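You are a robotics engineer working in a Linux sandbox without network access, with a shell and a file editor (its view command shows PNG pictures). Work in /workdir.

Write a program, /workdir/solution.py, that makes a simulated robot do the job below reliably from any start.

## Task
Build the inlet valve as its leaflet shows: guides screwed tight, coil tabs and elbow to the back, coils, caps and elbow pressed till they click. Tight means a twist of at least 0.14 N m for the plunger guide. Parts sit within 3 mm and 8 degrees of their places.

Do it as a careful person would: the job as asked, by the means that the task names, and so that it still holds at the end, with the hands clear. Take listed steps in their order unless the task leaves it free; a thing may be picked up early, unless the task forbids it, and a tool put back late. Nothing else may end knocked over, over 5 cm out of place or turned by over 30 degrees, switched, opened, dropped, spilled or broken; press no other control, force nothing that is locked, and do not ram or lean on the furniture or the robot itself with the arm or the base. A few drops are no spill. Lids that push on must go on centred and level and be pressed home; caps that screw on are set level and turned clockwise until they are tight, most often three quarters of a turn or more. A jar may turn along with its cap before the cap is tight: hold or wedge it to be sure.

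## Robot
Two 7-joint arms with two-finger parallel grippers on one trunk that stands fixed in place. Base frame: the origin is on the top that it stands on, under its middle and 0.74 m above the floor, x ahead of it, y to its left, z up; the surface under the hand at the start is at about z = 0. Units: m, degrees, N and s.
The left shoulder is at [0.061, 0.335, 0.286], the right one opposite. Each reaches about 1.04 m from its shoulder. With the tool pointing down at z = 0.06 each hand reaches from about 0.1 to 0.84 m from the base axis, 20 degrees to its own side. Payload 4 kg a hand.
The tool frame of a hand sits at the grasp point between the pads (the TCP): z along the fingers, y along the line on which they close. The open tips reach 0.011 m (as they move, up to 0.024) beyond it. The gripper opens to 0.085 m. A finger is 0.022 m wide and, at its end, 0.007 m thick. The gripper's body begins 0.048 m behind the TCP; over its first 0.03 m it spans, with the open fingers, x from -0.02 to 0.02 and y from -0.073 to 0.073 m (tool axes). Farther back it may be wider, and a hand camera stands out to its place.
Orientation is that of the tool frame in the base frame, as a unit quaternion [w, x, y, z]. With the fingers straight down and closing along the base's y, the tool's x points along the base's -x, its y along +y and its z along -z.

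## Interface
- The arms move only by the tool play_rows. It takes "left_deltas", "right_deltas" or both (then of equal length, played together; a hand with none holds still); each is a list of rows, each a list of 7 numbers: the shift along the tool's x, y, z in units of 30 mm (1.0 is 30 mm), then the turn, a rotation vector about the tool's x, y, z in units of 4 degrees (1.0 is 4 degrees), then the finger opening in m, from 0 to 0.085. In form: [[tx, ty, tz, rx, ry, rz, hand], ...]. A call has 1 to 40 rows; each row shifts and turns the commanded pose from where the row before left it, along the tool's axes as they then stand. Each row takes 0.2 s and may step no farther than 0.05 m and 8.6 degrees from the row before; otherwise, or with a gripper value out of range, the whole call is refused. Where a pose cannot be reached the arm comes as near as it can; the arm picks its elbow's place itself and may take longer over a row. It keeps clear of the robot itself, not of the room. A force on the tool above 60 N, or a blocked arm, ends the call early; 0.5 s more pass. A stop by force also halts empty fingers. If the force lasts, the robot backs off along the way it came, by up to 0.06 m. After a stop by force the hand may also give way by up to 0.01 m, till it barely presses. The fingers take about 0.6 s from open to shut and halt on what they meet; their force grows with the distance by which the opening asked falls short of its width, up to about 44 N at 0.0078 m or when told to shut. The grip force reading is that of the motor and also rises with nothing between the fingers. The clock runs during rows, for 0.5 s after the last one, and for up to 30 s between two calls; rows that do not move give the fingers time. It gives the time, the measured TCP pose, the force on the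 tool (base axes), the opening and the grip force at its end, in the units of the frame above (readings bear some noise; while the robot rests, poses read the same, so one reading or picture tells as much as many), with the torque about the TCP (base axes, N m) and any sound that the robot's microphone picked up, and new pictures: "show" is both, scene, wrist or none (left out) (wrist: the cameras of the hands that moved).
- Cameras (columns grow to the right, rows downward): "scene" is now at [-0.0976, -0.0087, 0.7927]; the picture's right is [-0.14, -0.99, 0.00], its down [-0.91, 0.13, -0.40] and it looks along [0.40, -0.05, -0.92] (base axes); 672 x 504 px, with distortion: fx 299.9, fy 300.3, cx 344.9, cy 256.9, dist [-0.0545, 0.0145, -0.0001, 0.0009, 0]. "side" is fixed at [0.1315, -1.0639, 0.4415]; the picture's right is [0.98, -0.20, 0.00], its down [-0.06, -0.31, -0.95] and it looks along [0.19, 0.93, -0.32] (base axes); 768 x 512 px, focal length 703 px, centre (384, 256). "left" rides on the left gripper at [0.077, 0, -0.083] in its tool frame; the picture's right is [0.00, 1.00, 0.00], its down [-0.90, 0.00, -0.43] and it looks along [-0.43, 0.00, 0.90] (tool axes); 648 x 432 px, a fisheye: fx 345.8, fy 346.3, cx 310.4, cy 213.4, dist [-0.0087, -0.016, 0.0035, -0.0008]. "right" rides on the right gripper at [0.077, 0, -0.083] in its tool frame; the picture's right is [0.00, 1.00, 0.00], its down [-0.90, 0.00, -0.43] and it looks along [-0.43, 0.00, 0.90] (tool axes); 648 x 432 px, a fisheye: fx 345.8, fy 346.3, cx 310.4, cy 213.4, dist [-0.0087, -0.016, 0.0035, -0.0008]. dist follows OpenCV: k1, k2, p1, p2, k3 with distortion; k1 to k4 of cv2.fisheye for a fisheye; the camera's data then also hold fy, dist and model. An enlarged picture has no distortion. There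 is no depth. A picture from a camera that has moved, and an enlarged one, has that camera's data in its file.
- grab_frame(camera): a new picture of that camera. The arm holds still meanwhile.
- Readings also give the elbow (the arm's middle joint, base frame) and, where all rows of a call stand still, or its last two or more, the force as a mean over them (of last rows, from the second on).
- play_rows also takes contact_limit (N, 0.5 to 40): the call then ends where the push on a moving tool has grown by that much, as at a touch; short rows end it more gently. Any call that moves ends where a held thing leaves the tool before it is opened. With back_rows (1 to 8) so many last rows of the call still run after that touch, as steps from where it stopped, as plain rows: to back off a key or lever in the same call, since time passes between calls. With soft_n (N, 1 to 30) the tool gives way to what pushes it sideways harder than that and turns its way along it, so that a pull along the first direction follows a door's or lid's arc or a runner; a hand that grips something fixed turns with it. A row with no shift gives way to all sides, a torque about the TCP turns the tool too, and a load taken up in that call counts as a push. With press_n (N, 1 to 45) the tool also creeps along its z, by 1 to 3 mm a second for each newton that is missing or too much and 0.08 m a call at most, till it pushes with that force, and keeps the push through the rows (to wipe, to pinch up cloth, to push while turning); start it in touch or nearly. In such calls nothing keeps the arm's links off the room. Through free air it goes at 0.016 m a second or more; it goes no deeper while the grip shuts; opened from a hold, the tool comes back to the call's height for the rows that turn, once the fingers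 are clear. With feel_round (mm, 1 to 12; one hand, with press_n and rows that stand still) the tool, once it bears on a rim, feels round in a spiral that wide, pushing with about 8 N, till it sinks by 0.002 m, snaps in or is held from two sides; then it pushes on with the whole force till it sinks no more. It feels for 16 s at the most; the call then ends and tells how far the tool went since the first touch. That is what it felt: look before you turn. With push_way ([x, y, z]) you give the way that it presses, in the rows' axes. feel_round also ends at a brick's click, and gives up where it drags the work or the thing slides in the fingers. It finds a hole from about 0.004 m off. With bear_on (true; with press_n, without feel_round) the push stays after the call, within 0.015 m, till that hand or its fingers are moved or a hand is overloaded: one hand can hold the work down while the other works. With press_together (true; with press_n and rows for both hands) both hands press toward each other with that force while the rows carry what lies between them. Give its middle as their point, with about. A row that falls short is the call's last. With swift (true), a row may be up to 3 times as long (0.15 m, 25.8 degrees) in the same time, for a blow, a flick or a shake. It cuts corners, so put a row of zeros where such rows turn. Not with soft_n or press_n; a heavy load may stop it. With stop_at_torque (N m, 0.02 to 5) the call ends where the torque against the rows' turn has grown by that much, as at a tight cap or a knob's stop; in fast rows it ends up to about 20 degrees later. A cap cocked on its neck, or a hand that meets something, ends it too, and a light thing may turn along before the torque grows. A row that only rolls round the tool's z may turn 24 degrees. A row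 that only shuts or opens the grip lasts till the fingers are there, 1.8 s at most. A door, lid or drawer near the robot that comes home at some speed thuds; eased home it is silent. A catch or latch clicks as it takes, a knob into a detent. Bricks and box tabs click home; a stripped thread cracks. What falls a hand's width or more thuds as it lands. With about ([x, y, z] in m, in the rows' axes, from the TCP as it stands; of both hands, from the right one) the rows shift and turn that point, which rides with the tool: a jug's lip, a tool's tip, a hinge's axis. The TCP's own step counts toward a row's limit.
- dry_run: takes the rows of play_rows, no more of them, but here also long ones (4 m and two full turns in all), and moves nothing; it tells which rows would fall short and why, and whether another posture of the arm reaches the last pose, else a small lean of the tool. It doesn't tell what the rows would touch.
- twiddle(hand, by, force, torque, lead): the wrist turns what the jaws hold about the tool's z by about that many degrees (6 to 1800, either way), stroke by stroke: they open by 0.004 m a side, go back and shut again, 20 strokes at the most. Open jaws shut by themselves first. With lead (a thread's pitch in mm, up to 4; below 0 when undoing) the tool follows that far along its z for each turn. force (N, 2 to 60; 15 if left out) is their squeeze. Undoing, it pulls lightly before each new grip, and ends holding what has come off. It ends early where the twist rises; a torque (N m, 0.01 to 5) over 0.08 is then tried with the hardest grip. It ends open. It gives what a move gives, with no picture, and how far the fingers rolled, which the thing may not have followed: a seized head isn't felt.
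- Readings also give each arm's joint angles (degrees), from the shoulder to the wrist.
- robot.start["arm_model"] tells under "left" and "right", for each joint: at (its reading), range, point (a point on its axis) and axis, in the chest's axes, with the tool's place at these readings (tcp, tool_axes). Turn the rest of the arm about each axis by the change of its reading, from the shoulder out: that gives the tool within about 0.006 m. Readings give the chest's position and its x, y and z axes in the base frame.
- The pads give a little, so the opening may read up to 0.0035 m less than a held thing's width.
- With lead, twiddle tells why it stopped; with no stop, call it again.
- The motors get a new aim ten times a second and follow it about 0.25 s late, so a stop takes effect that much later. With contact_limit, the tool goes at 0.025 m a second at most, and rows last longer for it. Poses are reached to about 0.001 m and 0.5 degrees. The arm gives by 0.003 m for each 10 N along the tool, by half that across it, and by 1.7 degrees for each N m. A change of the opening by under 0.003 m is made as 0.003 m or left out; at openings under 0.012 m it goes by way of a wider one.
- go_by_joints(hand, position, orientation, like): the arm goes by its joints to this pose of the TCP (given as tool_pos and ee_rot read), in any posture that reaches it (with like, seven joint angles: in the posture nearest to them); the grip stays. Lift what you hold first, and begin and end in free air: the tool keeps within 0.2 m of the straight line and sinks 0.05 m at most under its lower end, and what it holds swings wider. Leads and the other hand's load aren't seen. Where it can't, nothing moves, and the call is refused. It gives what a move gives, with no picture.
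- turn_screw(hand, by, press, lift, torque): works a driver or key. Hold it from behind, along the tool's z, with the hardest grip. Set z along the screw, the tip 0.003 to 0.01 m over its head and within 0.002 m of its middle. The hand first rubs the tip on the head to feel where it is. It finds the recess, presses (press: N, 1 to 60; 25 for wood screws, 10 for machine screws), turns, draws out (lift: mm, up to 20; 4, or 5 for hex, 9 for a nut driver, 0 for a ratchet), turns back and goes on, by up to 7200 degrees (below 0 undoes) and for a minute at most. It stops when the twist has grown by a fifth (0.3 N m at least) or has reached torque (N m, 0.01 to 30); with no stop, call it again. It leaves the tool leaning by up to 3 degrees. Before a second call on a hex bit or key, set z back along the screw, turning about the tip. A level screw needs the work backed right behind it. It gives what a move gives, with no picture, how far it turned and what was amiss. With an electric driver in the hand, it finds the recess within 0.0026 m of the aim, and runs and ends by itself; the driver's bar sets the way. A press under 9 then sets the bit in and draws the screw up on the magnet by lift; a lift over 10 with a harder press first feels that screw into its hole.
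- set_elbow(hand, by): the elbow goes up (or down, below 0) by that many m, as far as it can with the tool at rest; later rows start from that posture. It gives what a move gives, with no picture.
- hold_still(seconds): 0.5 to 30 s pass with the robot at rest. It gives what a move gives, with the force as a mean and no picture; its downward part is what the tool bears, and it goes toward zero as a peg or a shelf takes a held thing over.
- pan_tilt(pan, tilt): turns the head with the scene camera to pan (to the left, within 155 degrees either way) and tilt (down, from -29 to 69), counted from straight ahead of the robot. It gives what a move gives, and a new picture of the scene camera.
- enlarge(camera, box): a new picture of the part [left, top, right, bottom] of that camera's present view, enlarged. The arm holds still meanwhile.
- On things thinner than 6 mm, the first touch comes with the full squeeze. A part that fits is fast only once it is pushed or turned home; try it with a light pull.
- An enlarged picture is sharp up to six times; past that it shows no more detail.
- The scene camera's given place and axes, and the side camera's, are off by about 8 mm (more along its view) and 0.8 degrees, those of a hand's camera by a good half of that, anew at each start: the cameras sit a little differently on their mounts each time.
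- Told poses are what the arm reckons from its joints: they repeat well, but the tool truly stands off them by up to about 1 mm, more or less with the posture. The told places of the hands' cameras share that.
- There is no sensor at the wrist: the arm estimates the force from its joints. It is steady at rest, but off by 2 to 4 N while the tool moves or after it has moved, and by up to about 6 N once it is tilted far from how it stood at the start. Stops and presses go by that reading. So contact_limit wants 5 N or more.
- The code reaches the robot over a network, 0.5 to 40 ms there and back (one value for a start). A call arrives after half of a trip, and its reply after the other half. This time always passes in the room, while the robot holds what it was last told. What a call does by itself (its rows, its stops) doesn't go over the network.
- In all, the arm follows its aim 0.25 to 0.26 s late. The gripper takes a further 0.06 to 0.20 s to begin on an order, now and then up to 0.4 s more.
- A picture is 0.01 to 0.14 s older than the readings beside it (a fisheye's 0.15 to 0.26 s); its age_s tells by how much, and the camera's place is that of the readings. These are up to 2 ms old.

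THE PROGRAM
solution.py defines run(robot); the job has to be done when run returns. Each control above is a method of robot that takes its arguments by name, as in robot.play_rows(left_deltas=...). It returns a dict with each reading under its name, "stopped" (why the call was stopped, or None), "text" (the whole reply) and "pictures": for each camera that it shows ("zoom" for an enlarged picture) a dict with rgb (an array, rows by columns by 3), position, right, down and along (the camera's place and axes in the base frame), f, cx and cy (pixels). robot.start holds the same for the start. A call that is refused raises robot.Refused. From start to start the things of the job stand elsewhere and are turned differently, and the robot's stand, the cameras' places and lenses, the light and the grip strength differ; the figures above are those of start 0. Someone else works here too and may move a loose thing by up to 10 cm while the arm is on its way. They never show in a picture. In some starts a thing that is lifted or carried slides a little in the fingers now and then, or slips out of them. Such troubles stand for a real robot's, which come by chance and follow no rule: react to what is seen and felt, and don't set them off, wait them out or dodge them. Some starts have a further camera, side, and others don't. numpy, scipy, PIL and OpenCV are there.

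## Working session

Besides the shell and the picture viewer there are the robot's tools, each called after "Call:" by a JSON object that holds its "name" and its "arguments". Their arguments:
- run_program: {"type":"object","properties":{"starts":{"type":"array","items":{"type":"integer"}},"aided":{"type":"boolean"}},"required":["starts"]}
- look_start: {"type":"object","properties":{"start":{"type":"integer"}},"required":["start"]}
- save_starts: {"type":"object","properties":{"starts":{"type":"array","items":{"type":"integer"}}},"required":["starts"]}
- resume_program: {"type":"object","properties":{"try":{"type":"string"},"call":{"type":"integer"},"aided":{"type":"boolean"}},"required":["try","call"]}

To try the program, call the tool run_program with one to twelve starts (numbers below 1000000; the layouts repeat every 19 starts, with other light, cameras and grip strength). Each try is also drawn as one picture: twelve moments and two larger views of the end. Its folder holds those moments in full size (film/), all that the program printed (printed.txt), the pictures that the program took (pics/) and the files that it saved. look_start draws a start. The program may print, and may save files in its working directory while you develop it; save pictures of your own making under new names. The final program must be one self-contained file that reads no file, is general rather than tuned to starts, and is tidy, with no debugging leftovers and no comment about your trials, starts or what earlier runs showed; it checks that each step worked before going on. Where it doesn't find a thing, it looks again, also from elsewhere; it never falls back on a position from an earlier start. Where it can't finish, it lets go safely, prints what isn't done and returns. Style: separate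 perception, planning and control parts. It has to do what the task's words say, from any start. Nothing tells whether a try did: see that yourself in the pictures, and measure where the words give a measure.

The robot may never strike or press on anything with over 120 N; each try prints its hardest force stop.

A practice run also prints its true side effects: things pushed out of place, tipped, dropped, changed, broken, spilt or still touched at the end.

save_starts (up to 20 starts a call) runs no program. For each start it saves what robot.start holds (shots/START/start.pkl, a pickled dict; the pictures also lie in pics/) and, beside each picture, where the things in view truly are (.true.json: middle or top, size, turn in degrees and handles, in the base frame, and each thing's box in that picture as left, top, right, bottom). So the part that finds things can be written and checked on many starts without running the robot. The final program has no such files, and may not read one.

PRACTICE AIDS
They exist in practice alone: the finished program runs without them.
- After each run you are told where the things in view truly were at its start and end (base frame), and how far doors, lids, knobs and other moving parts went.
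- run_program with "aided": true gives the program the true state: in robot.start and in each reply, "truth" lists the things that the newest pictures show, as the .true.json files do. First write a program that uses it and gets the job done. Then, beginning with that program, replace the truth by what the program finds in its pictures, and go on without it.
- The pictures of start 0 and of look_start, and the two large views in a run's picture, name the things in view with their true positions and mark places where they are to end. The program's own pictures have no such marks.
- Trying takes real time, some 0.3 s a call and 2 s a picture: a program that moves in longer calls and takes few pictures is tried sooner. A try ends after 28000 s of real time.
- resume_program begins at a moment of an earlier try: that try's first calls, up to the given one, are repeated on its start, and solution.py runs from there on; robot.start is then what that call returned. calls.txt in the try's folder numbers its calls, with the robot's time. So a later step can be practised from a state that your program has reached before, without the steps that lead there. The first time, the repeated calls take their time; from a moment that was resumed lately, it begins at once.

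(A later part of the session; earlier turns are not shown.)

View /workdir/pics/a.png

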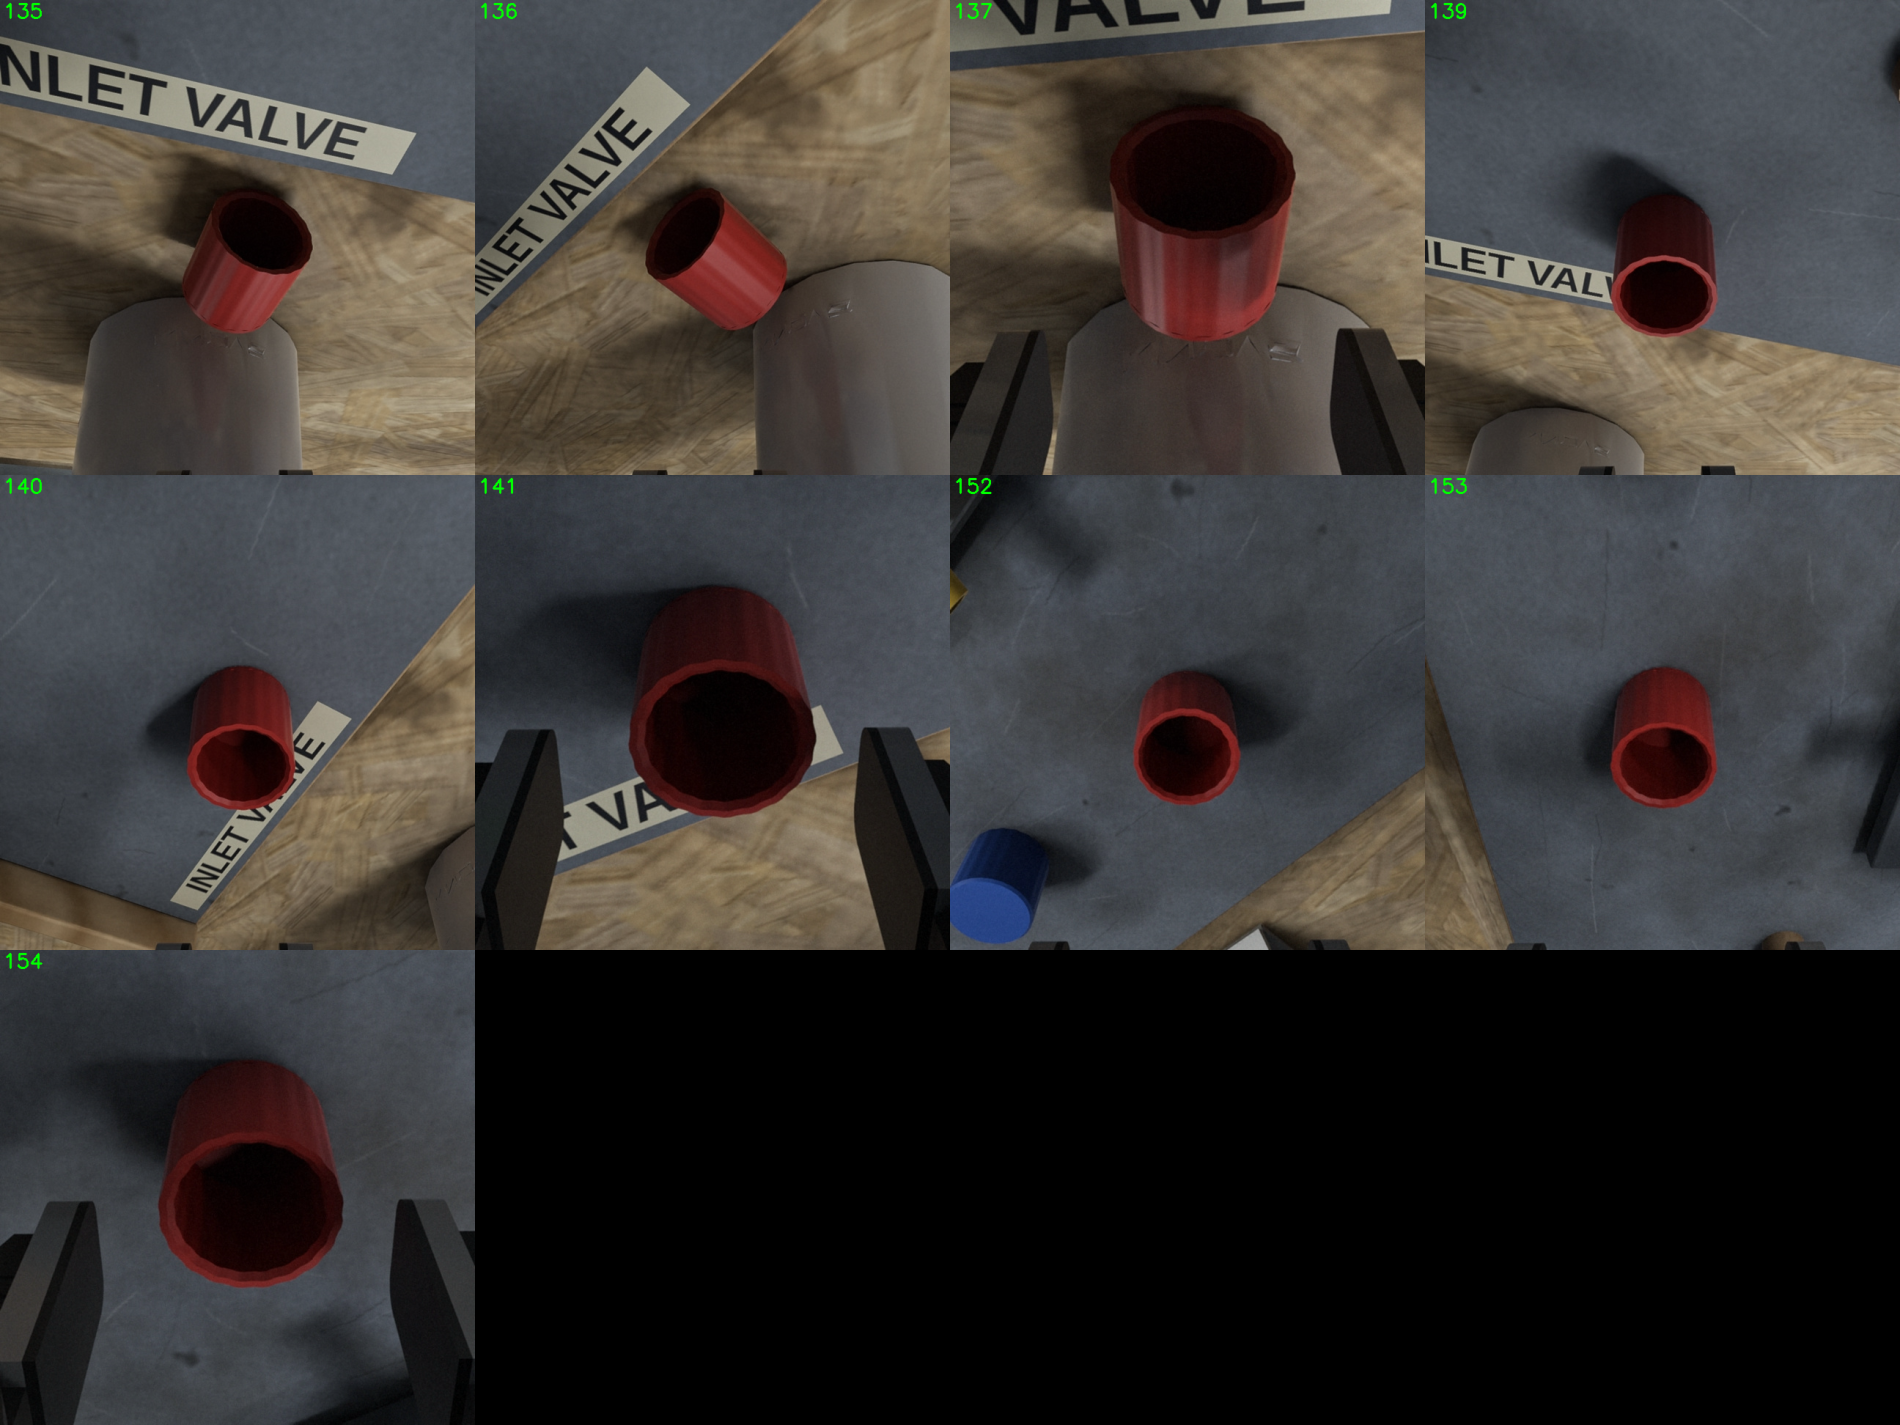

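```bash
cd /workdir && cat src/d_spotting.py; sed -n 1,60p src/d_finding.py
```

```text
# ======================================================================================
# Perception, part 3: spotting loose parts by their paints and outlines
# ======================================================================================

# Each paint as ranges of brightness, red over green and green over blue, in logarithms against
# the board's grey; then what it costs to find something else where that paint should be.
PAINTS = {
    "red": ((-9, 9), (0.48, 9), (-0.3, 0.35), 1.0),
    "blue": ((-9, 9), (-9, -0.04), (-9, -0.22), 1.0),
    "green": ((-9, 9), (-9, -0.2), (0.1, 9), 1.0),
    "yellow": ((-9, 9), (0.05, 0.6), (0.62, 9), 1.0),
    "black": ((-9, -0.55), (-0.14, 0.14), (-0.14, 0.2), 0.7),
    "white": ((0.1, 9), (-0.03, 0.1), (0.035, 0.2), 0.3),
    "steel": ((-1.4, 9), (-0.1, 0.1), (-0.1, 0.13), 0.25),
}
EDGE_WAYS = 8           # edges are sorted into so many directions
EDGE_WORTH = 3 * MM     # an edge counts as much as a strip of paint this wide


@functools.lru_cache(maxsize=1200)
def aspect(model, direction):
    """What shows of a model from afar: points on its paints and edges, as (point, way, paint, worth)."""
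    middle, radius = model.bounds
    eye = middle + 0.3 * unit(direction)
    points, normals, paints = model.skin(round(radius / 8, 3))
    areas = np.sum(normals * unit(eye - points), axis=1)
    seen = (areas > 0) & np.isin(paints, list(PAINTS))
    seen[seen] = ~model.hides(points[seen], eye)
    every = max(1, round(radius / 9 / model.step))
    edges, ways = (column[::every] for column in model.lines(eye))
    lengths = every * model.step * np.linalg.norm(np.cross(ways, unit(direction)), axis=1)
    return (np.vstack([points[seen], edges]), np.vstack([0 * points[seen], ways]),
            np.array([list(PAINTS).index(paint) for paint in paints[seen]] + [-1] * len(edges)),
            np.concatenate([areas[seen], EDGE_WORTH * lengths]).astype(np.float32))


class Clues:
    """Coarse maps of how much each spot of a view speaks for each paint and each direction of edge."""

    CELL, BORDER = 0.9 * MM, 110

    def __init__(self, view):
        self.view, self.from_base = view, inverse(view.pose)
        size = np.rint(view.size / max(self.CELL * view.focal / view.distance, 1.0)).astype(int)
        self.shrink = view.size / size
        tones = np.log(cv2.resize(view.rgb.astype(np.float32), size, interpolation=cv2.INTER_AREA) + 8) - view.grey
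        features = tones.mean(-1), tones[..., 0] - tones[..., 1], tones[..., 1] - tones[..., 2]
        maps = []
        for paint, (*ranges, cost) in PAINTS.items():
            match = np.prod([ramp(feature, low - soft, low + soft) * ramp(feature, high + soft, high - soft)
                             for feature, (low, high), soft in zip(features, ranges, (0.2, 0.04, 0.04))], axis=0)
            telling = match * ramp(cv2.blur(match, (91, 91)), 0.7, 0.15)
            if paint == "steel":        # it mirrors what is round it, but never quite
                levels = np.clip(features[0] * 50 + 128, 0, 255).astype(np.uint8)
                odd = ramp(np.abs(levels.astype(np.float32) - cv2.medianBlur(levels, 31)), 4, 20)
                telling = np.maximum(0.5 * odd, match * cv2.medianBlur(np.uint8(match < 0.5), 31))
            maps.append(telling - cost * (1 - match))
        maps += self.edge_maps(size)
        self.maps = np.pad(np.array(maps, np.float32), ((0, 0), (self.BORDER,) * 2, (self.BORDER,) * 2))

    def edge_maps(self, size):
        (slope_x, slope_y), noise = self.view.slopes(max(1.1, round(0.35 * self.shrink[0], 1)))
        xx, yy, xy = (np.sum(a * b, axis=-1) for a, b in ((slope_x, slope_x), (slope_y, slope_y), (slope_x, slope_y)))
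        power, way = np.hypot(xx - yy, 2 * xy), np.arctan2(2 * xy, xx - yy)
        strength = power / (power + (0.02 + 3 * noise) ** 2)
        spread = np.ones((int(2 * self.shrink[0]) | 1,) * 2, np.uint8)
        maps = []
        for angle in np.arange(EDGE_WAYS) * 2 * np.pi / EDGE_WAYS:
            along = cv2.dilate(strength * np.maximum(np.cos(way - np.float32(angle)), 0) ** 2, spread)
            along = cv2.resize(along, size, interpolation=cv2.INTER_AREA)
            maps.append(along - cv2.blur(along, (25, 25)) - 0.15)
        return maps

    def cells(self, pixels):
        return np.floor(np.clip((pixels + 0.5) / self.shrink, -1e4, 1e4)).astype(np.int32) + self.BORDER

    def places(self, pixels):
        """Indices into the flattened first map."""
        return self.cells(pixels) @ (1, self.maps.shape[2])

    def erase(self, model, pose):
        """Forgets what a known thing accounts for; of its floor, only the edges."""
        mask, in_camera = np.zeros(self.maps.shape[1:], np.uint8), self.from_base @ pose
        for points in model.lattices:
            points = carry(in_camera, points)
            if np.any(points[:, 2] > 0.02):
                cv2.fillConvexPoly(mask, cv2.convexHull(self.cells(self.view.pixels(points[points[:, 2] > 0.02]))), 1)
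        if model.floor:
            eye = inverse(in_camera)[:3, 3]
            points = model.floor.lines(eye, 2 * MM)[0]
            cells = self.cells(self.view.pixels(carry(in_camera, points[~model.hides(points, eye)])))
            cells = cells[np.all((cells >= 0) & (cells < mask.shape[::-1]), axis=1)]
            mask[cells[:, 1], cells[:, 0]] = 1
        self.maps[:, cv2.dilate(mask, np.ones((5, 5), np.uint8)) > 0] = 0

    def stencil(self, kind, pose):
        """The places in the maps that speak for a thing at a pose, and what each is worth."""
        direction = unit((self.view.eye - pose[:3, 3]) @ pose[:3, :3] - kind.model.bounds[0])
        if kind.round:
            pose = pose @ turns("z", np.degrees(np.arctan2(direction[1], direction[0])))
            direction = 3 * np.array([np.hypot(direction[0], direction[1]), 0, direction[2]])
        points, ways, paints, worth = aspect(kind.model, tuple(np.rint(4 * direction)))
        in_camera = self.from_base @ pose
        pixels = self.view.pixels(carry(in_camera, points))
        run = self.view.pixels(carry(in_camera, points + 1e-4 * ways)) - pixels
        way = np.rint(np.arctan2(-run[:, 0], run[:, 1]) / np.pi * EDGE_WAYS).astype(int) % EDGE_WAYS
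        layers = np.where(paints < 0, len(PAINTS) + way, paints)
        return layers * self.maps[0].size + self.places(pixels), worth

    def weigh(self, thing):
        """All that speaks for a thing (as an area), and that as a share of all that could."""
        places, worth = self.stencil(thing.kind, thing.pose)
        values = self.maps.take(places, mode="clip")
        return values @ worth, values @ worth / max(worth[values != 0].sum(), 0.6 * worth.sum())

    def leads(self, kind):
        """Clusters of pixels at which a thing of this kind may have its middle."""
        radius = kind.model.bounds[1] / self.CELL
        every, span = int(np.clip(radius / 11, 1, 3)), int(1.2 * radius) | 1
        paint = np.maximum(self.maps[list(PAINTS).index(kind.colour)], 0)
        density = cv2.blur(paint, (span, span))[::every, ::every]
        dense = density > 0.07
        cells, density = every * np.argwhere(dense)[:, ::-1], density[dense]
        while len(cells):
            near = np.abs(cells - cells[density.argmax()]).max(1) <= radius
            yield (cells[near] - self.BORDER + 0.5) * self.shrink - 0.5
            cells, density = cells[~near], density[~near]

    def guesses(self, kind, standing):
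        """For each cluster of leads and each way of lying: the best (score, kind, rotation, pixel)."""
        centring, height = shifts(-kind.model.bounds[0]), BOARD_TOP + kind.model.bounds[1] / 2
        for cluster in self.leads(kind):
            centre = cluster.mean(0)
            origin, offsets = shifts(self.view.at_height(centre, height)), self.places(cluster) - self.places(centre)
            for tilt, spin in (rest for rest in kind.rests if (rest[0] == 0) == standing):
                yaws = [0] if kind.round and tilt % 180 == 0 else range(0, 180 if kind.reversible else 360, 15)
                tries = []
                for rotation in turns("z", yaws) @ turns("y", tilt) @ turns("z", spin):
                    places, worth = self.stencil(kind, origin @ rotation @ centring)
                    scores = self.maps.take(offsets[:, None] + places, mode="clip") @ worth
                    if scores.max() > 0.12 * worth.sum():
                        tries.append((scores.max(), kind, rotation, cluster[scores.argmax()]))
                yield from sorted(tries, key=lambda guess: -guess[0])[:1]


def board_grey(view, bench):
    """The board's tone in a view, or None if too little of it shows."""
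    pixels = np.stack(np.meshgrid(*(np.arange(8, n, 16) for n in view.size)), -1).reshape(-1, 2)
    pixels = pixels[bench.ground(view.at_height(pixels, BOARD_TOP)) == BOARD_TOP]
    tones = np.log(view.rgb[pixels[:, 1], pixels[:, 0]].astype(np.float32) + 8)
    tones = tones[np.ptp(tones, axis=1) < 0.25] if len(tones) else tones
    return np.median(tones, axis=0) if len(tones) > 200 else None


def rested(bench, kind, pose, eye):
    """The pose, slid along the line of sight until the thing touches the ground."""
    ray = carry(pose, kind.model.bounds[0]) - eye
    for _ in range(3):
        pose = shifts(-bench.gap_under(kind, pose) * ray / ray[2]) @ pose
    return pose


def mottle(thing, view):
    """How much a view shows edges across the flank of a smooth thing, where it has none."""
    if not thing.kind.smooth:
        return 0.0
    model, eye = thing.kind.model, carry(inverse(thing.pose), view.eye)
    points, normals, _ = model.skin(1.5 * MM)
    facing = (np.sum(unit(normals) * unit(eye - points), axis=1) > 0.4) & (np.abs(unit(normals)[:, 2]) < 0.3)
    points = carry(thing.pose, points[facing])
    pixels, edges = view.project(points), view.project(carry(thing.pose, model.lines(eye)[0]))
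    room = np.linalg.norm(pixels[:, None] - edges, axis=-1).min(1) * np.linalg.norm(eye) / view.focal
    bare = (room > 1.3 * MM) & view.unblocked(points)
    if bare.sum() < 5:
        return 0.0
    along = unit(view.project(points + 1e-4 * thing.pose[:3, 2]) - pixels)
    return view.edges_across(pixels[bare], along[bare], 3)[1].max(1).mean()


def examine(clues, bench, kind, rotation, pixel):
    """Fits one guess to the view."""
    view, (middle, radius) = clues.view, kind.model.bounds
    standing = abs(rotation[2, 2]) > 0.99
    pose = rested(bench, kind, shifts(view.at_height(pixel, 0.02)) @ rotation @ shifts(-middle), view.eye)
    reach = max(radius / MM / (15 if standing else 6), 2.5)
    thing = fit_thing(Thing(kind, pose), [view], (reach, 2, 1), SLIDING if standing else TUMBLING)
    thing.pose = rested(bench, kind, thing.pose, view.eye)
    thing.score, thing.share = clues.weigh(thing)
    thing.support -= mottle(thing, view)
    return thing


def spot(clues, bench, kinds):
    """The things of these kinds that the clues show."""
    clues, found = copy.copy(clues), []
    clues.maps = clues.maps.copy()
    for colour in dict.fromkeys(kind.colour for kind in kinds):
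        fresh = []
        for standing in (True, False):
            guesses = [guess for kind in kinds if kind.colour == colour for guess in clues.guesses(kind, standing)]
            for best in itertools.islice(winners(clues, bench, guesses), 6):
                clashes = [thing for thing in fresh if thing.clashes(best)]
                if best.credible and best.merit > sum(thing.merit for thing in clashes):
                    fresh = [thing for thing in fresh if thing not in clashes] + [best]
            for thing in [thing for thing in fresh if thing.sure]:
                clues.erase(thing.kind.model, thing.pose)
        for thing in fresh:
            clues.erase(thing.kind.model, thing.pose)
        found += fresh
    return found


def winners(clues, bench, guesses):
    """Of each group of guesses that vie for one place, the one that fits best."""
    guesses = sorted(guesses, key=lambda guess: -guess[0])
    while guesses:
        reach = guesses[0][1].model.bounds[1] / clues.CELL * clues.shrink[0]
        near = [np.linalg.norm(guess[3] - guesses[0][3]) < reach for guess in guesses]
        rivals = [examine(clues, bench, *guess[1:]) for guess in list(itertools.compress(guesses, near))[:3]]
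        guesses = [guess for guess, used in zip(guesses, near) if not used]
        yield max(rivals, key=lambda thing: thing.merit)


# ======================================================================================
# Perception, part 2: the board, the valve, and how the hand cameras sit on their mounts
# ======================================================================================

def find_board(views, cell):
    """The rough pose of the board, a grey rectangle within reach and with wood round it, or None."""
    xs, ys = np.arange(-0.1, 0.8, cell), np.arange(-0.8, 0.8, cell)
    floor = np.stack(np.broadcast_arrays(xs[:, None], ys, BOARD_TOP), -1)
    total, count = np.zeros((2, len(xs), len(ys)), np.float32)
    for view in views:
        tones = np.log(view.rgb.astype(np.float32) + 10)
        pixels = view.project(floor).astype(np.float32)
        seen = view.within(pixels)
        total += seen * cv2.remap(cv2.GaussianBlur(tones[..., 0] - tones[..., 2], (0, 0), 1.5), pixels, None,
                                  cv2.INTER_LINEAR)
        count += seen
    warmth = total / np.maximum(count, 1)
    wood = np.where(count > 0, ramp(warmth, *np.percentile(warmth[count > 0], (35, 75))), 0.3).astype(np.float32)
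    grey_half = BOARD_HALF[::-1] - (RAIL_WIDTH, 0)
    inner, outer = (2 * np.rint((grey_half + rim) / cell).astype(int) + 1 for rim in (0, 40 * MM))
    best, best_score = None, 0.3
    for yaw in range(-12, 13):
        grid = carry(turn("z", yaw), floor)
        turned = cv2.remap(wood, np.float32((grid[..., 1::-1] - (ys[0], xs[0])) / cell), None, cv2.INTER_LINEAR)
        inside, whole = (cv2.boxFilter(turned, -1, tuple(size), normalize=False) for size in (inner, outer))
        score = (whole - inside) / (outer.prod() - inner.prod()) - 2 * inside / inner.prod()
        score[np.any(np.abs(floor[..., :2] - (0.35, 0)) > (0.2, 0.35), axis=-1)] = 0
        where = np.unravel_index(score.argmax(), score.shape)
        if score[where] > best_score:
            best, best_score = shift(*grid[where][:2]) @ turn("z", yaw), score[where]
    return best


def slid(pose, unknowns):
    """A pose moved along its own x and y and turned about its own z."""
    return pose @ small_move(np.array([unknowns[0], unknowns[1], 0, 0, 0, unknowns[2]]))


def refine_board(board, views):
    """The board fitted to the views. A rail's two edges look alike, so the fit is begun from either side too."""
    places = [np.eye(4), *(place for _, place in HOLDERS)]
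    subjects = [(view, model) for view in views for model in (BOARD, *(kind.model for kind, _ in HOLDERS))]
    cameras = np.array([inverse(view.pose) for view in views])

    def poses_for(unknowns):
        return (cameras[:, None] @ slid(board, unknowns) @ places).reshape(-1, 4, 4)

    fits = [fit_edges(subjects, poses_for, (10 * MM, 10 * MM, 0.05), np.array([8, 5, 3, 1.5]) * MM, (0, y, 0))
            for y in (0, -RAIL_WIDTH, RAIL_WIDTH)]
    return slid(board, max(fits, key=lambda fit: fit[1].sum())[0])


# How far a fit may shift (x, y, z) and turn (about x, y, z) a thing.
SLIDING = (4 * MM, 4 * MM, 0.05 * MM, 1e-3, 1e-3, 0.3)
TUMBLING = (4 * MM, 4 * MM, 2 * MM, 0.2, 0.2, 0.2)
ASTRAY = (10 * MM, 10 * MM, 10 * MM, 0.03, 0.03, 0.1)
LEVEL = (4 * MM, 4 * MM, 1 * MM, 1e-3, 1e-3, 0.05)
PINCHED = (2 * MM, 0.8 * MM, 0.2 * MM, 0.006, 0.03, 0.01)
```

```bash
cd /workdir && grep -n "def tell" -A8 dev/rec.py; grep -n "def heading" -A4 src/a_geometry.py; python3 dev/sv.py 045_start333 135 136 137 138 139 140 152 153; cat dev/data.py; sed -n 60,120p src/d_finding.py
```

```text
12:def tell(t): return 'None' if t is None else '%s@%s tilt %.0f hd %.0f sup %.2f sh %.2f' % (t.kind.name, mm(t.middle), t.tilt, heading(t.pose), t.support, t.share)
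13-def wrap(owner, name, after=None, before=None):
14-    old = owner[name] if isinstance(owner, dict) else getattr(owner, name)
15-    def new(*a, **k):
16-        if before: before(*a, **k)
17-        r = old(*a, **k)
18-        if after: after(r, *a, **k)
19-        return r
20-    owner.__setitem__(name, new) if isinstance(owner, dict) else setattr(owner, name, new)
71:def heading(pose):
72-    """The direction of a frame's x axis as seen from above, in degrees."""
73-    return np.degrees(np.arctan2(pose[..., 1, 0], pose[..., 0, 0]))
74-
75-
import sys,pickle,glob,time; sys.path.insert(0,'/workdir')
from lib import *
from mont import mont
np.set_printoptions(precision=4,suppress=True,linewidth=170)
def load(run):
    L=pickle.load(open(glob.glob('/workdir/runs/%s/log.pkl'%run)[0],'rb'))
    for l in L:
        if 'view' in l:
            v=View.__new__(View); v.__dict__.update(l['view']); v.rgb=cv2.imdecode(np.frombuffer(v.rgb,np.uint8),1); l['view']=v; v.slopes=Raster(v.rgb).slopes; v.distance=np.linalg.norm(v.eye-l['target']) if 'target' in l else .3; v.blinds=[(hand_shape(round(l.get('gap',.085)/MM))[0],v.tool)]
    return L
def bgr(v): return np.ascontiguousarray(v.rgb[...,::-1])
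def draw(im,v,model,pose,col=(0,255,255),scale=1):
    p,_=model.lines(carry(inverse(pose),v.pose[:3,3]))
    for x,y in (v.project(carry(pose,p))+.5)*scale-.5: cv2.circle(im,(int(round(x*4)),int(round(y*4))),2,col,-1,cv2.LINE_AA,2)
    return im
MOUNT=pickle.load(open('/workdir/dev/mount.pkl','rb'))
RUNS=sorted({k[0] for k in MOUNT})
def loadc(run):
    L=load(run)
    for l in L:
        if 'view' in l: l['view'].pose=l['view'].mounted(MOUNT[run,l['side']])
    return L
def rect(v,x0,x1,y0,y1,z,cell):
    g=np.stack(np.broadcast_arrays(np.arange(x1,x0,-cell)[:,None],np.arange(y1,y0,-cell),z),-1)
    return cv2.remap(bgr(v),v.project(g).astype(np.float32),None,cv2.INTER_LINEAR)
NAMES={'valve diaphragm':DIAPHRAGM,'steel plunger':PLUNGER,'filter screen':SCREEN,'plunger guide':GUIDE,'red coil':COILS['red'],'blue coil':COILS['blue'],'red dust cap':CAPS['red'],'blue dust cap':CAPS['blue'],'outlet elbow':ELBOW,'valve body':VALVE}
def true_pose(t):
    """pose from the truth, where it can be told (else None)"""
    k=NAMES[t['name']]; c=np.array(t['centre'])
    if k is VALVE: return shift(c[0],c[1],0.011)@turn('z',t['yaw']+90)
    if t['tilt']==0:
        R=turn('z',t['yaw']+90); off=np.array([0.007 if 'coil' in t['name'] else 0,0,k.height/2])
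        p=shifts(c)@R@shifts(-off); p[2,3]=t['foot_top_z'][0]; return p
    if k is GUIDE: return shifts(c)@turn('z',t['yaw'])@turn('y',t['tilt'])@shift(z=-k.height/2)
def box_centre(th):
    p=th.kind.model.skin(2*MM)[0]; return carry(th.pose,(p.min(0)+p.max(0))/2)
KINDS = LOOSE_KINDS[:6] + [h[0] for h in HOLDERS[:2]] + LOOSE_KINDS[6:]
PINCHED = (2 * MM, 0.8 * MM, 0.2 * MM, 0.006, 0.03, 0.01)
SEATED = (0.3 * MM, 0.3 * MM, 2 * MM, 0.05, 0.05, 0.1)


def fit_thing(thing, views, reaches, loose, axes=None):
    """A thing fitted to the edges in the views; it shifts along and turns about these axes, else the base's."""
    pivot = frame(None if axes is None else axes[:3, :3], thing.middle)
    cameras, own = [inverse(view.pose) @ pivot for view in views], inverse(pivot) @ thing.pose
    unknowns, support = fit_edges([(view, thing.kind.model) for view in views],
                                  lambda u: cameras @ small_move(u) @ own, loose, np.array(reaches) * MM)
    return Thing(thing.kind, pivot @ small_move(unknowns) @ own, support.mean())


AHEAD = range(-24, 25, 6)


def find_valve(view, kind, near, reach, yaws=AHEAD):
    """The valve as one view shows it within reach of a place, though its camera is not calibrated; or None."""
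    clues, (points, normals, paints) = Clues(view), kind.model.skin(7 * MM)
    chosen = (normals[:, 2] > 0) & np.isin(paints, list(PAINTS))
    layers = np.array([list(PAINTS).index(paint) for paint in paints[chosen]]) * clues.maps[0].size
    worth = normals[chosen, 2] * np.where(paints[chosen] == "white", 0.2, 1.0)
    offsets = spaced(-reach, reach, 5 * MM)
    poses = shifts([(near[0] + x, near[1] + y, BOARD_TOP) for x in offsets for y in offsets])
    poses = np.vstack([poses @ turn("z", yaw) for yaw in yaws])
    shown = np.maximum(clues.maps, 0)
    scores = np.concatenate([shown.take(layers + clues.places(view.project(carry(some, points[chosen]))),
                                        mode="clip") @ worth for some in np.array_split(poses, 7 * len(yaws))])
    for _ in range(4):
        best = poses[scores.argmax()]
        found = fit_thing(Thing(kind, best), [view], (9, 6, 4, 4, 2.5, 1.5), ASTRAY)
        if found.support > 0.4 and found.tilt < 5:
            return found
        scores[np.linalg.norm(poses[:, :3, 3] - best[:3, 3], axis=1) < 8 * MM] = -np.inf
    return None


def on_board(valve):
    return dataclasses.replace(valve, pose=shift(*valve.pose[:2, 3], BOARD_TOP) @ turn("z", heading(valve.pose)))


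def calibrate(views, valve):
    """How a hand camera sits on its mount, from several views of the valve; and the valve. None if they disagree.

    The arm's told pose is a little off in each posture, so no view is trusted wholly.
    """
    seen = [find_valve(view, VALVE, valve.pose[:3, 3], 45 * MM, np.add(AHEAD, heading(valve.pose))) for view in views]
    if not all(seen):
        return None
    loose = np.array([10 * MM, 10 * MM, 0.05, 4 * MM, 4 * MM, 8 * MM, 0.01, 0.01, 0.01])
    scatter, middle = np.repeat([0.6 * MM, 0.005], 3), shifts(VALVE.model.bounds[0])

    def errors(u):
        shown = [view.mounted(small_move(u[3:])) @ inverse(view.pose) @ found.pose for view, found in zip(views, seen)]
        return np.concatenate([move_between(slid(valve.pose, u) @ middle, pose @ middle) / scatter for pose in shown]
                              + [u / loose])

    fit = least_squares(errors, np.zeros(len(loose)), x_scale=loose)
    if np.abs(fit.fun).max() > 4:
        return None
    return small_move(fit.x[3:]), Thing(VALVE, slid(valve.pose, fit.x), min(found.support for found in seen))
```

View /workdir/pics/a.png

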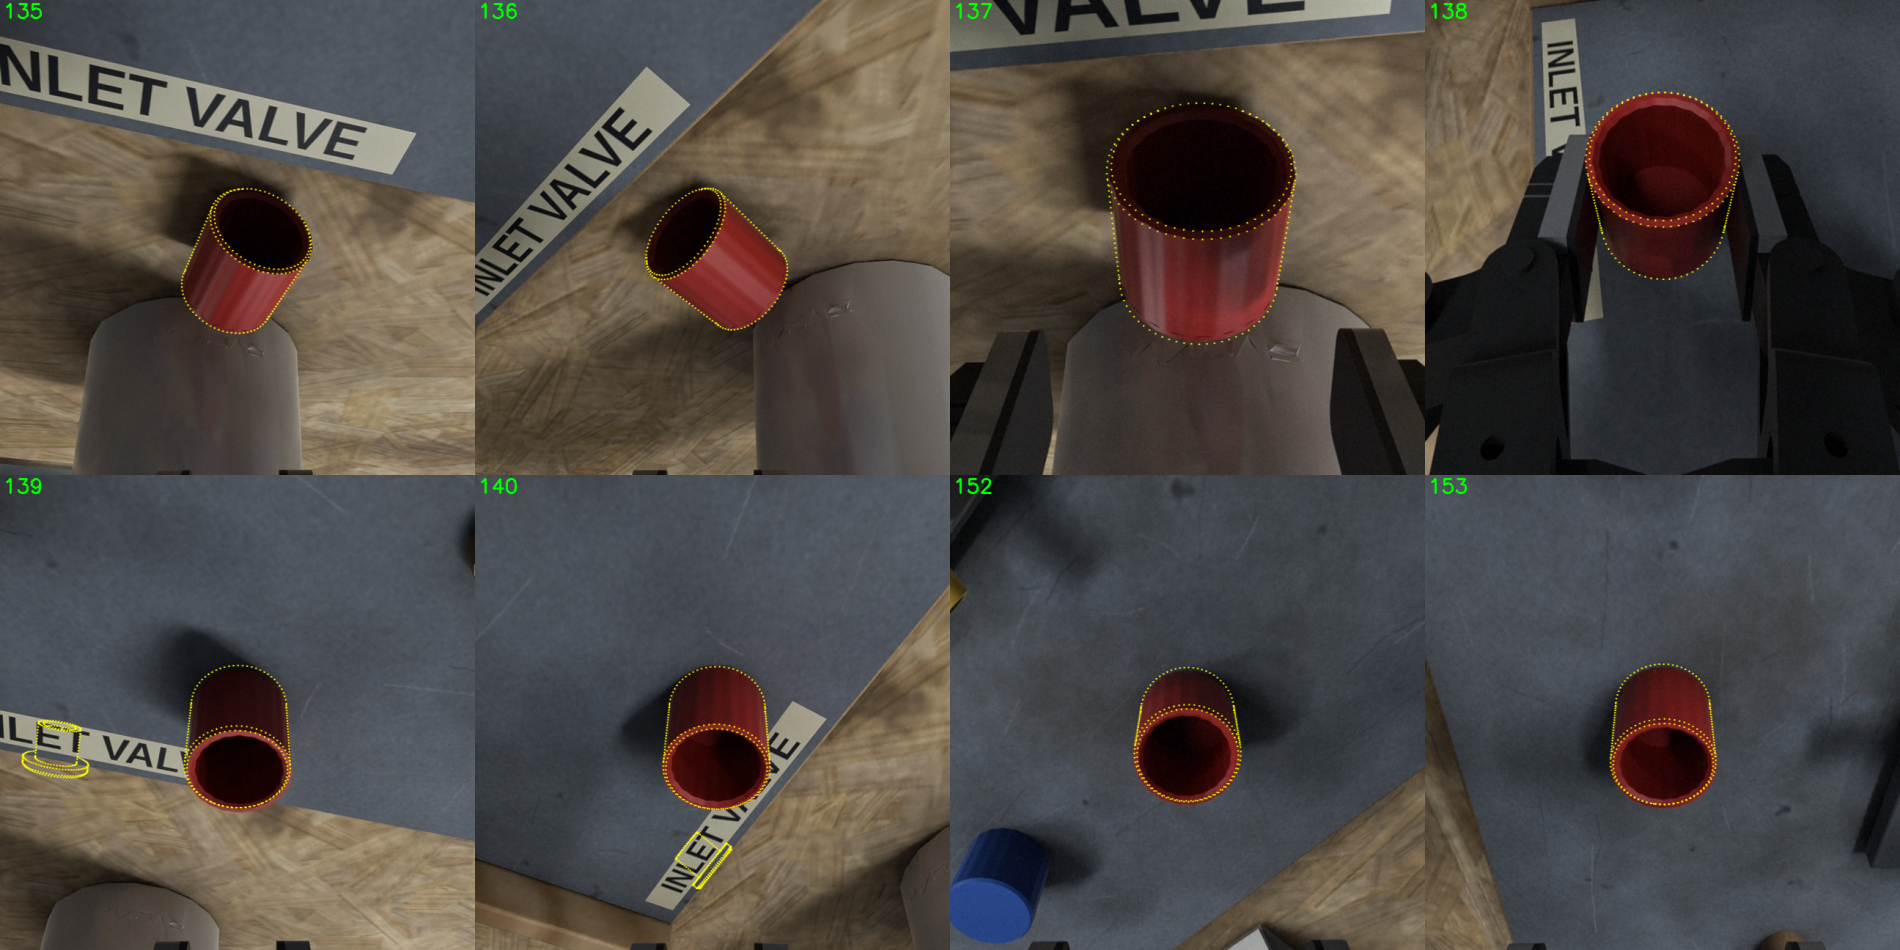

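```bash
cd /workdir && cat src/h_scouting.py; sed -n 130,359p src/a_geometry.py
```

```text
# ======================================================================================
# Control, part 2: looking round
# ======================================================================================

class Scout:
    """Takes the hand cameras where they are needed, and keeps the bench up to date."""

    def __init__(self, robot):
        readings = dict(robot.start)
        self.robot = robot
        self.arms = [Arm(robot, side, readings) for side in OUTWARD]
        self.dice = Dice()
        self.bench = None
        self.fitted = ()        # the steps whose parts are in the valve
        self.doubted = []       # those of them that the latest views did not bear out

    def use(self, arm):
        """Parks the other arm."""
        for other in self.arms:
            if other is not arm:
                other.park(self.bench)
        return arm

    def look(self, target, distance, slant, radius, earlier=(), arms=None):
        """A view of a ball round the target, from another side than the earlier views."""
        eyes = [view.eye for view in earlier]
        options = [(arm, *vantage(arm, self.bench, target, distance, slant, eyes, self.dice))
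                   for arm in arms or self.arms]
        arm, pose, cost = min(options, key=lambda option: option[2] + option[0].parked)
        if not np.isfinite(cost):
            raise Setback("no camera can be brought to look there")
        self.use(arm).travel(self.bench, pose)
        return arm.picture(self.bench, target, radius)

    def look_round(self, target, distance, slants, radius, arms=None):
        views = []
        for slant in slants:
            views.append(self.look(target, distance, slant, radius, views, arms))
        return views

    def get_bearings(self):
        """Finds the board, the valve and the loose things, and calibrates both hand cameras on the way."""
        for arm in self.arms:
            arm.parked = arm.hop(arm.resting_angles())
        self.bench, views = Bench(self.seek_board()), []
        for arm in self.arms:
            if self.bench.valve is None:
                self.seek_valve([arm])
            valve_views = self.look_round(self.bench.valve.middle, 0.24, (15, 35, 35), 0.085, [arm])
            calibration = calibrate(valve_views, self.bench.valve)
            if calibration is None:
                raise Setback(f"the {arm.side} camera could not be calibrated")
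            arm.mounting, self.bench.valve = calibration
            views += self.sweep(0, [OUTWARD[arm.side]], [arm])
        board = find_board(views, 4 * MM) if views else None
        if board is None:
            raise Setback("the hand cameras do not show the board")
        self.bench.board = refine_board(board, views)
        self.take_stock(views)
        for count in (1, 2):
            if any(self.wanting(kind) > 0 for kind in LOOSE_KINDS):
                self.take_stock(self.sweep(count))

    def seek_board(self):
        picture = self.robot.start["pictures"]["scene"]
        for pan, tilt in ((0, 66), (-20, 60), (20, 60), (0, 50)):
            board = find_board([View(picture)], 5 * MM)
            if board is not None:
                return board
            picture = self.arms[0].call("pan_tilt", pan=pan, tilt=tilt)["pictures"]["scene"]
        raise Setback("the board is not to be seen")

    def seek_valve(self, arms=None):
        """Looks over the board for the valve: first as facing about ahead, then as turned any other way."""
        for yaws, x, y in itertools.product((AHEAD, range(30, 331, 6)), (-0.04, 0.04), (0, 0.18, -0.18)):
            target = carry(self.bench.board, np.array([x, y, 0.03]))
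            view = self.look(target, 0.33, 15, 0.17, arms=arms)
            valve = find_valve(view, valve_with(self.fitted), target, 0.12, yaws)
            if valve:
                self.bench.valve = on_board(valve)
                return
        raise Setback("the valve is not to be seen")

    def sweep(self, count, sides=(1, -1), arms=None):
        """Views that cover the board and the table before it; each count looks from other places."""
        xs, ys = ((-0.16, 0.04), (0.285, 0.095)) if count == 0 else ((-0.22, -0.08, 0.07), (0.4, 0.24, 0.08))
        views = []
        for side in sides:
            for row, y in enumerate(ys[::side]):
                for x in xs[::(-1) ** row]:
                    target = carry(self.bench.board, np.array([x, side * y, 0.015]))
                    with contextlib.suppress(Setback):
                        views.append(self.look(target, 0.34 if count == 0 else 0.28, (15, 35, 10)[count % 3],
                                               0.15 if count == 0 else 0.12, arms=arms))
        return views

    def wanting(self, kind):
        """How many more of a kind the leaflet needs than are known."""
        needed = sum(step.kind is kind and step not in self.fitted for step in LEAFLET)
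        return needed - sum(thing.kind is kind for thing in self.bench.loose)

    def note(self, things):
        """Puts things on the bench in place of any that were thought to be there."""
        for thing in sorted(things, key=lambda thing: -thing.merit):
            replaced = [other for other in self.bench.loose if other.clashes(thing)]
            if thing.sure or all(other.kind is thing.kind or other.merit < thing.merit for other in replaced):
                self.bench.loose = self.bench.without(*replaced).loose + [thing]

    def take_stock(self, views):
        """Notes what is plain in the views, and looks closely at what might be a missing part."""
        seen = best_of([thing for view in views for thing in glimpse(view, self.bench)])
        self.note([thing for thing in seen if thing.sure])
        hints = sorted((thing for thing in seen if not thing.sure), key=lambda thing: -thing.support * thing.share)
        for hint in hints:
            if any(self.wanting(kind) > 0 for kind in LOOSE_KINDS if kind.colour == hint.kind.colour):
                if not any(hint.clashes(thing) for thing in self.bench.loose):
                    with contextlib.suppress(Setback):
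                        self.inspect(hint)

    def inspect(self, doubted):
        """Looks closely at the place of a thing, which has to show up anew, and returns what is there."""
        views, bench = self.look_round(doubted.middle, 0.2, (25, 35), 0.07), self.bench.without(doubted)
        exposed = [thing for thing in bench.loose if all(
            share_shown(view.behind(*self.bench.blinds(thing.middle, thing.radius)), thing) > 0.9 for view in views)]
        found = study(views, bench, [doubted, *exposed])
        self.bench = bench.without(*(thing for thing in exposed if not any(map(thing.clashes, found))))
        self.note(best_of(thing for thing in found if thing.borne_out))
        return [thing for thing in found if thing in self.bench.loose]

    def search(self, kind, near, count):
        """Looks for a missing part: first round a place, then everywhere."""
        if near is not None:
            self.take_stock(self.look_round(np.array([*near[:2], 0.02]), 0.3, (15, 30), 0.15))
        if not any(thing.kind is kind for thing in self.bench.loose):
            views = self.sweep(count)
            if count > 1:
                self.bench.loose = [thing for thing in self.bench.loose
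                                    if thing.sure and thing.kind.colour != kind.colour]
            self.take_stock(views)

    def track_valve(self, *views):
        """Notes where the valve is; returns the views, shifted so that they agree on that."""
        found = [follow_valve(self.bench.valve, view) for view in views]
        if not all(found) or apart(found[0].pose, found[-1].pose)[0] > 4 * MM:
            raise Setback("the valve is not where it was")
        pose = between(found[0].pose, found[-1].pose, 0.5)
        self.bench.valve = dataclasses.replace(found[0], pose=pose)
        return [view.moved(pose @ inverse(valve.pose)) for view, valve in zip(views, found)]

    def view_valve(self, target):
        """Two views of a spot on the valve (in its frame), which is sought anew if it has moved."""
        with contextlib.suppress(Setback):
            return self.track_valve(*self.look_round(carry(self.bench.valve.pose, target), 0.2, (30, 35), 0.08))
        self.seek_valve()
        return self.track_valve(*self.look_round(carry(self.bench.valve.pose, target), 0.22, (20, 30), 0.09))

    def review(self, step):
        """How the part of a step sits in the valve, or None if it is not there. Other parts may come into doubt."""
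        views = self.view_valve(step.home[:3, 3] * (1, 0.6, 1) + step.kind.height / 2 * UP)
        valve, others = self.bench.valve, self.others(step)
        part = seated_part(step, valve, others, views)
        self.set_fitted([*others, step] if part else others)
        self.doubted = [other for other in others if not other.fastening and not covered(other, self.fitted)
                        and seems_gone(other, valve, self.others(other), views)]
        return part and Misfit.of(step, valve, part.pose)

    def set_fitted(self, steps):
        self.fitted = tuple(step for step in LEAFLET if step in steps)
        self.bench.valve.kind = valve_with(self.fitted)

    def others(self, step):
        return tuple(other for other in self.fitted if other is not step)

    def heard_click(self):
        return any("snap" in sound or "click" in sound for arm in self.arms for sound in arm.sounds)

    def forget_sounds(self):
        for arm in self.arms:
            arm.sounds.clear()

    CELL = 0.1 * MM

    def __init__(self, *outline):
        corners, self.paints, paint = [], [], "plain"
        for item in outline:
            if isinstance(item, str):
                paint = item
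            else:
                corners.append(item)
                self.paints.append(paint)
        self.corners = np.array(corners, float) * MM
        self.floor = self.corners[:, 1].min() - 2 * MM
        loop = np.vstack([self.corners, self.corners * (-1, 1)]) - (0.0, self.floor)
        middle = int((loop[:, 0].max() + 2 * MM) / self.CELL)
        mask = np.zeros((int((loop[:, 1].max() + 2 * MM) / self.CELL), 2 * middle + 1), np.uint8)
        for half in np.split(loop, 2):
            cv2.fillPoly(mask, [np.rint(half / self.CELL + (middle, 0)).astype(np.int32)], 1)
        field = cv2.distanceTransform(1 - mask, cv2.DIST_L2, 5) - cv2.distanceTransform(mask, cv2.DIST_L2, 5)
        self.field = field[:, middle:] * self.CELL

    def stretches(self):
        for i, paint in enumerate(self.paints):
            a, b = self.corners[i], self.corners[(i + 1) % len(self.paints)]
            if max(a[0], b[0]) > 0:
                yield a, b, unit((b[1] - a[1], a[0] - b[0])), paint

    def distance(self, points):
        row = (points[..., 2] - self.floor) / self.CELL
        column = np.hypot(points[..., 0], points[..., 1]) / self.CELL
        rows, columns = self.field.shape
        near_row, near_column = np.clip(row, 0, rows - 1), np.minimum(column, columns - 1)
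        beyond = np.hypot(row - near_row, column - near_column) * self.CELL
        return self.field[(near_row + 0.5).astype(int), (near_column + 0.5).astype(int)] + beyond

    def lines(self, eye, step):
        """Points, with directions, on the creases and on the outline as seen from the eye."""
        points, directions = [], []
        for radius, height in self.corners[self.corners[:, 0] > 0]:
            around = spaced(0, 2 * np.pi, step / radius)
            c, s = np.cos(around), np.sin(around)
            points.append(np.stack([radius * c, radius * s, np.full_like(c, height)], 1))
            directions.append(np.stack([-s, c, 0 * c], 1))
        for a, b, normal, _ in self.stretches():
            reach = normal[0] * np.hypot(eye[0], eye[1])
            offset = normal[0] * a[0] + normal[1] * (a[1] - eye[2])
            if normal[0] < 0.1 or abs(offset) >= reach:
                continue
            along = a + spaced(0, 1, step / np.linalg.norm(b - a))[:, None] * (b - a)
            for side in (-1, 1):
                around = np.arctan2(eye[1], eye[0]) + side * np.arccos(offset / reach)
                lift = np.array([[np.cos(around), np.sin(around), 0], [0, 0, 1]])
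                points.append(along @ lift)
                directions.append(np.tile(unit((b - a) @ lift), (len(along), 1)))
        return np.vstack(points), np.vstack(directions)

    def lattice(self, step):
        """Points round each of its corners."""
        around = spaced(0, 2 * np.pi, min(step / self.corners[:, 0].max(), 0.4))
        return np.array([(radius * np.cos(a), radius * np.sin(a), z) for radius, z in self.corners for a in around])

    def skin(self, step):
        """Patches of the surface: (points, normals scaled by their area, paint)."""
        for a, b, normal, paint in self.stretches():
            length = np.linalg.norm(b - a)
            shares = spaced(0, 1, step / length)
            for radius, height in a + shares[:, None] * (b - a):
                around = spaced(0, 2 * np.pi, step / radius) + height / step
                c, s, one = np.cos(around), np.sin(around), np.ones(len(around))
                area = length / len(shares) * 2 * np.pi * radius / len(around)
                points = np.stack([radius * c, radius * s, height * one], 1)
                normals = np.stack([normal[0] * c, normal[0] * s, normal[1] * one], 1)
                yield points, area * normals, paint


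class Block:
    """A box between two corners (mm), with its edges rounded by a radius."""

    def __init__(self, low, high, paint="plain", rounding=0.0):
        low, high = np.array(low, float) * MM, np.array(high, float) * MM
        self.middle, self.half = (low + high) / 2, np.abs(high - low) / 2
        self.paint, self.rounding = paint, rounding * MM

    def distance(self, points):
        out = np.abs(points - self.middle) - self.half + self.rounding
        return np.linalg.norm(np.maximum(out, 0), axis=-1) + np.minimum(out.max(-1), 0) - self.rounding

    def lines(self, eye, step):
        points, directions = [np.zeros((0, 3))], [np.zeros((0, 3))]
        core = self.half - self.rounding
        for axis, first, second in itertools.product(range(3), (-1, 1), (-1, 1)):
            direction, corner = np.eye(3)[axis], np.roll((0, first, second), axis)
            anchor = self.middle + corner * core
            bulge = unit(np.cross(direction, eye - anchor))
            bulge *= 1 if bulge @ corner > 0 else -1
            if np.any(bulge * corner < 0):
                if self.rounding > 1 * MM:
                    continue
                bulge = unit(corner)
            along = spaced(-core[axis], core[axis], step)
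            points.append(anchor + self.rounding * bulge + along[:, None] * direction)
            directions.append(np.tile(direction, (len(along), 1)))
        return np.vstack(points), np.vstack(directions)

    def lattice(self, step):
        """Points all over the surface, with its edges and corners among them."""
        ranges = [np.linspace(-1, 1, int(np.ceil(2 * h / step)) + 1) for h in self.half]
        points = np.array(list(itertools.product(*ranges)))
        points = points[np.abs(points).max(1) == 1] * self.half
        core = np.clip(points, self.rounding - self.half, self.half - self.rounding)
        return self.middle + core + self.rounding * unit(points - core)

    def skin(self, step):
        for axis, side in itertools.product(range(3), (-1, 1)):
            ranges = [spaced(-h, h, step) for h in self.half]
            ranges[axis] = [side * self.half[axis]]
            points = np.array(list(itertools.product(*ranges))) + self.middle
            area = 4 * np.prod(self.half) / self.half[axis] / len(points)
            yield points, np.tile(side * area * np.eye(3)[axis], (len(points), 1)), self.paint


class Placed:
    """A solid moved to another place."""

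    def __init__(self, solid, place):
        self.solid, self.place, self.from_owner = solid, place, inverse(place)

    def distance(self, points):
        return self.solid.distance(carry(self.from_owner, points))

    def lines(self, eye, step):
        points, directions = self.solid.lines(carry(self.from_owner, eye), step)
        return carry(self.place, points), directions @ self.place[:3, :3].T

    def lattice(self, step):
        return carry(self.place, self.solid.lattice(step))

    def skin(self, step):
        for points, normals, paint in self.solid.skin(step):
            yield carry(self.place, points), normals @ self.place[:3, :3].T, paint


class Cloud:
    """Points in small clusters, each with a ball round it."""

    def __init__(self, points):
        groups = [points]
        while len(groups[0]) > 32:
            groups = [half for group in groups
                      for half in np.array_split(group[np.argsort(group[:, np.ptp(group, axis=0).argmax()])], 2)]
        self.points = np.array([np.resize(group, groups[0].shape) for group in groups])
        self.middles = (self.points.min(1) + self.points.max(1)) / 2
        self.radii = np.linalg.norm(self.points - self.middles[:, None], axis=-1).max(1)

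    def lowest(self, poses):
        return (poses[..., 2, :3] @ self.points.reshape(-1, 3).T).min(-1) + poses[..., 2, 3]

    def clearance(self, poses, obstacles, enough=15 * MM):
        """For each pose of the cloud, its least distance from any (model, pose), up to what is enough."""
        gaps = np.full(len(poses), enough)
        for model, pose in obstacles:
            local = inverse(pose) @ poses
            middles = carry(local, self.middles)
            which, cluster = np.nonzero(np.linalg.norm(middles - model.bounds[0], axis=-1) - self.radii
                                        < model.bounds[1] + enough)
            for solid in model.solids if len(which) else ():
                near = solid.distance(middles[which, cluster]) - self.radii[cluster] < gaps[which] + 2 * MM
                points = carry(local[which[near]], self.points[cluster[near]])
                np.minimum.at(gaps, which[near], solid.distance(points).min(1))
        return gaps


class Model:
    """A rigid thing made of solids."""

    def __init__(self, solids, step=1.5 * MM, floor=None):
        self.solids, self.step = [*solids, floor] if floor else solids, step
        self.floor = floor      # one more solid, on which other things may lie

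    def lattices(self):
        return [solid.lattice(max(self.step, 20 * MM)) for solid in self.solids if solid is not self.floor]

    def bounds(self):
        """The middle and the radius of a ball round the whole of it."""
        points = self.skin(2 * self.step)[0]
        middle = (points.min(0) + points.max(0)) / 2
        return middle, np.linalg.norm(points - middle, axis=1).max() + self.step

    def distance(self, points):
        return np.min([solid.distance(points) for solid in self.solids], axis=0)

    def lowest(self, pose):
        return carry(pose, np.vstack(self.lattices))[:, 2].min()

    def hides(self, points, eye):
        """Whether this thing stands between each point and the eye (both in its own frame)."""
        middle, radius = self.bounds
        rays = unit(eye - points)
        nearest = np.sum((middle - points) * rays, axis=1)
        depth = np.sqrt(np.maximum(radius ** 2 - np.sum((middle - points) ** 2, axis=1) + nearest ** 2, 0))
        travelled = np.maximum(nearest - depth, 0.6 * MM)
        end = np.minimum(nearest + depth, np.linalg.norm(eye - points, axis=1))
        hidden = np.zeros(len(points), bool)
        going = np.flatnonzero(travelled < end)
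        for _ in range(40):
            if not len(going):
                break
            gap = self.distance(points[going] + travelled[going, None] * rays[going])
            hidden[going] = gap < -0.2 * MM
            travelled[going] += np.maximum(gap, 0.7 * MM)
            going = going[~hidden[going] & (travelled[going] < end[going])]
        return hidden

    def lines(self, eye):
        """The points of its edges that can be seen from the eye, with their directions."""
        found = [solid.lines(eye, self.step) for solid in self.solids]
        points, directions = (np.vstack(column) for column in zip(*found))
        seen = ~self.hides(points, eye)
        return points[seen], directions[seen]

    @functools.lru_cache(maxsize=None)
    def skin(self, step):
        """Points, area-scaled normals and paints of the outer surface."""
        patches = [patch for solid in self.solids for patch in solid.skin(step)]
        points, normals = (np.vstack([patch[i] for patch in patches]) for i in (0, 1))
        paints = np.concatenate([[patch[2]] * len(patch[0]) for patch in patches])
        outside = self.distance(points + 0.4 * MM * unit(normals)) > 0.1 * MM
        return points[outside], normals[outside], paints[outside]
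```

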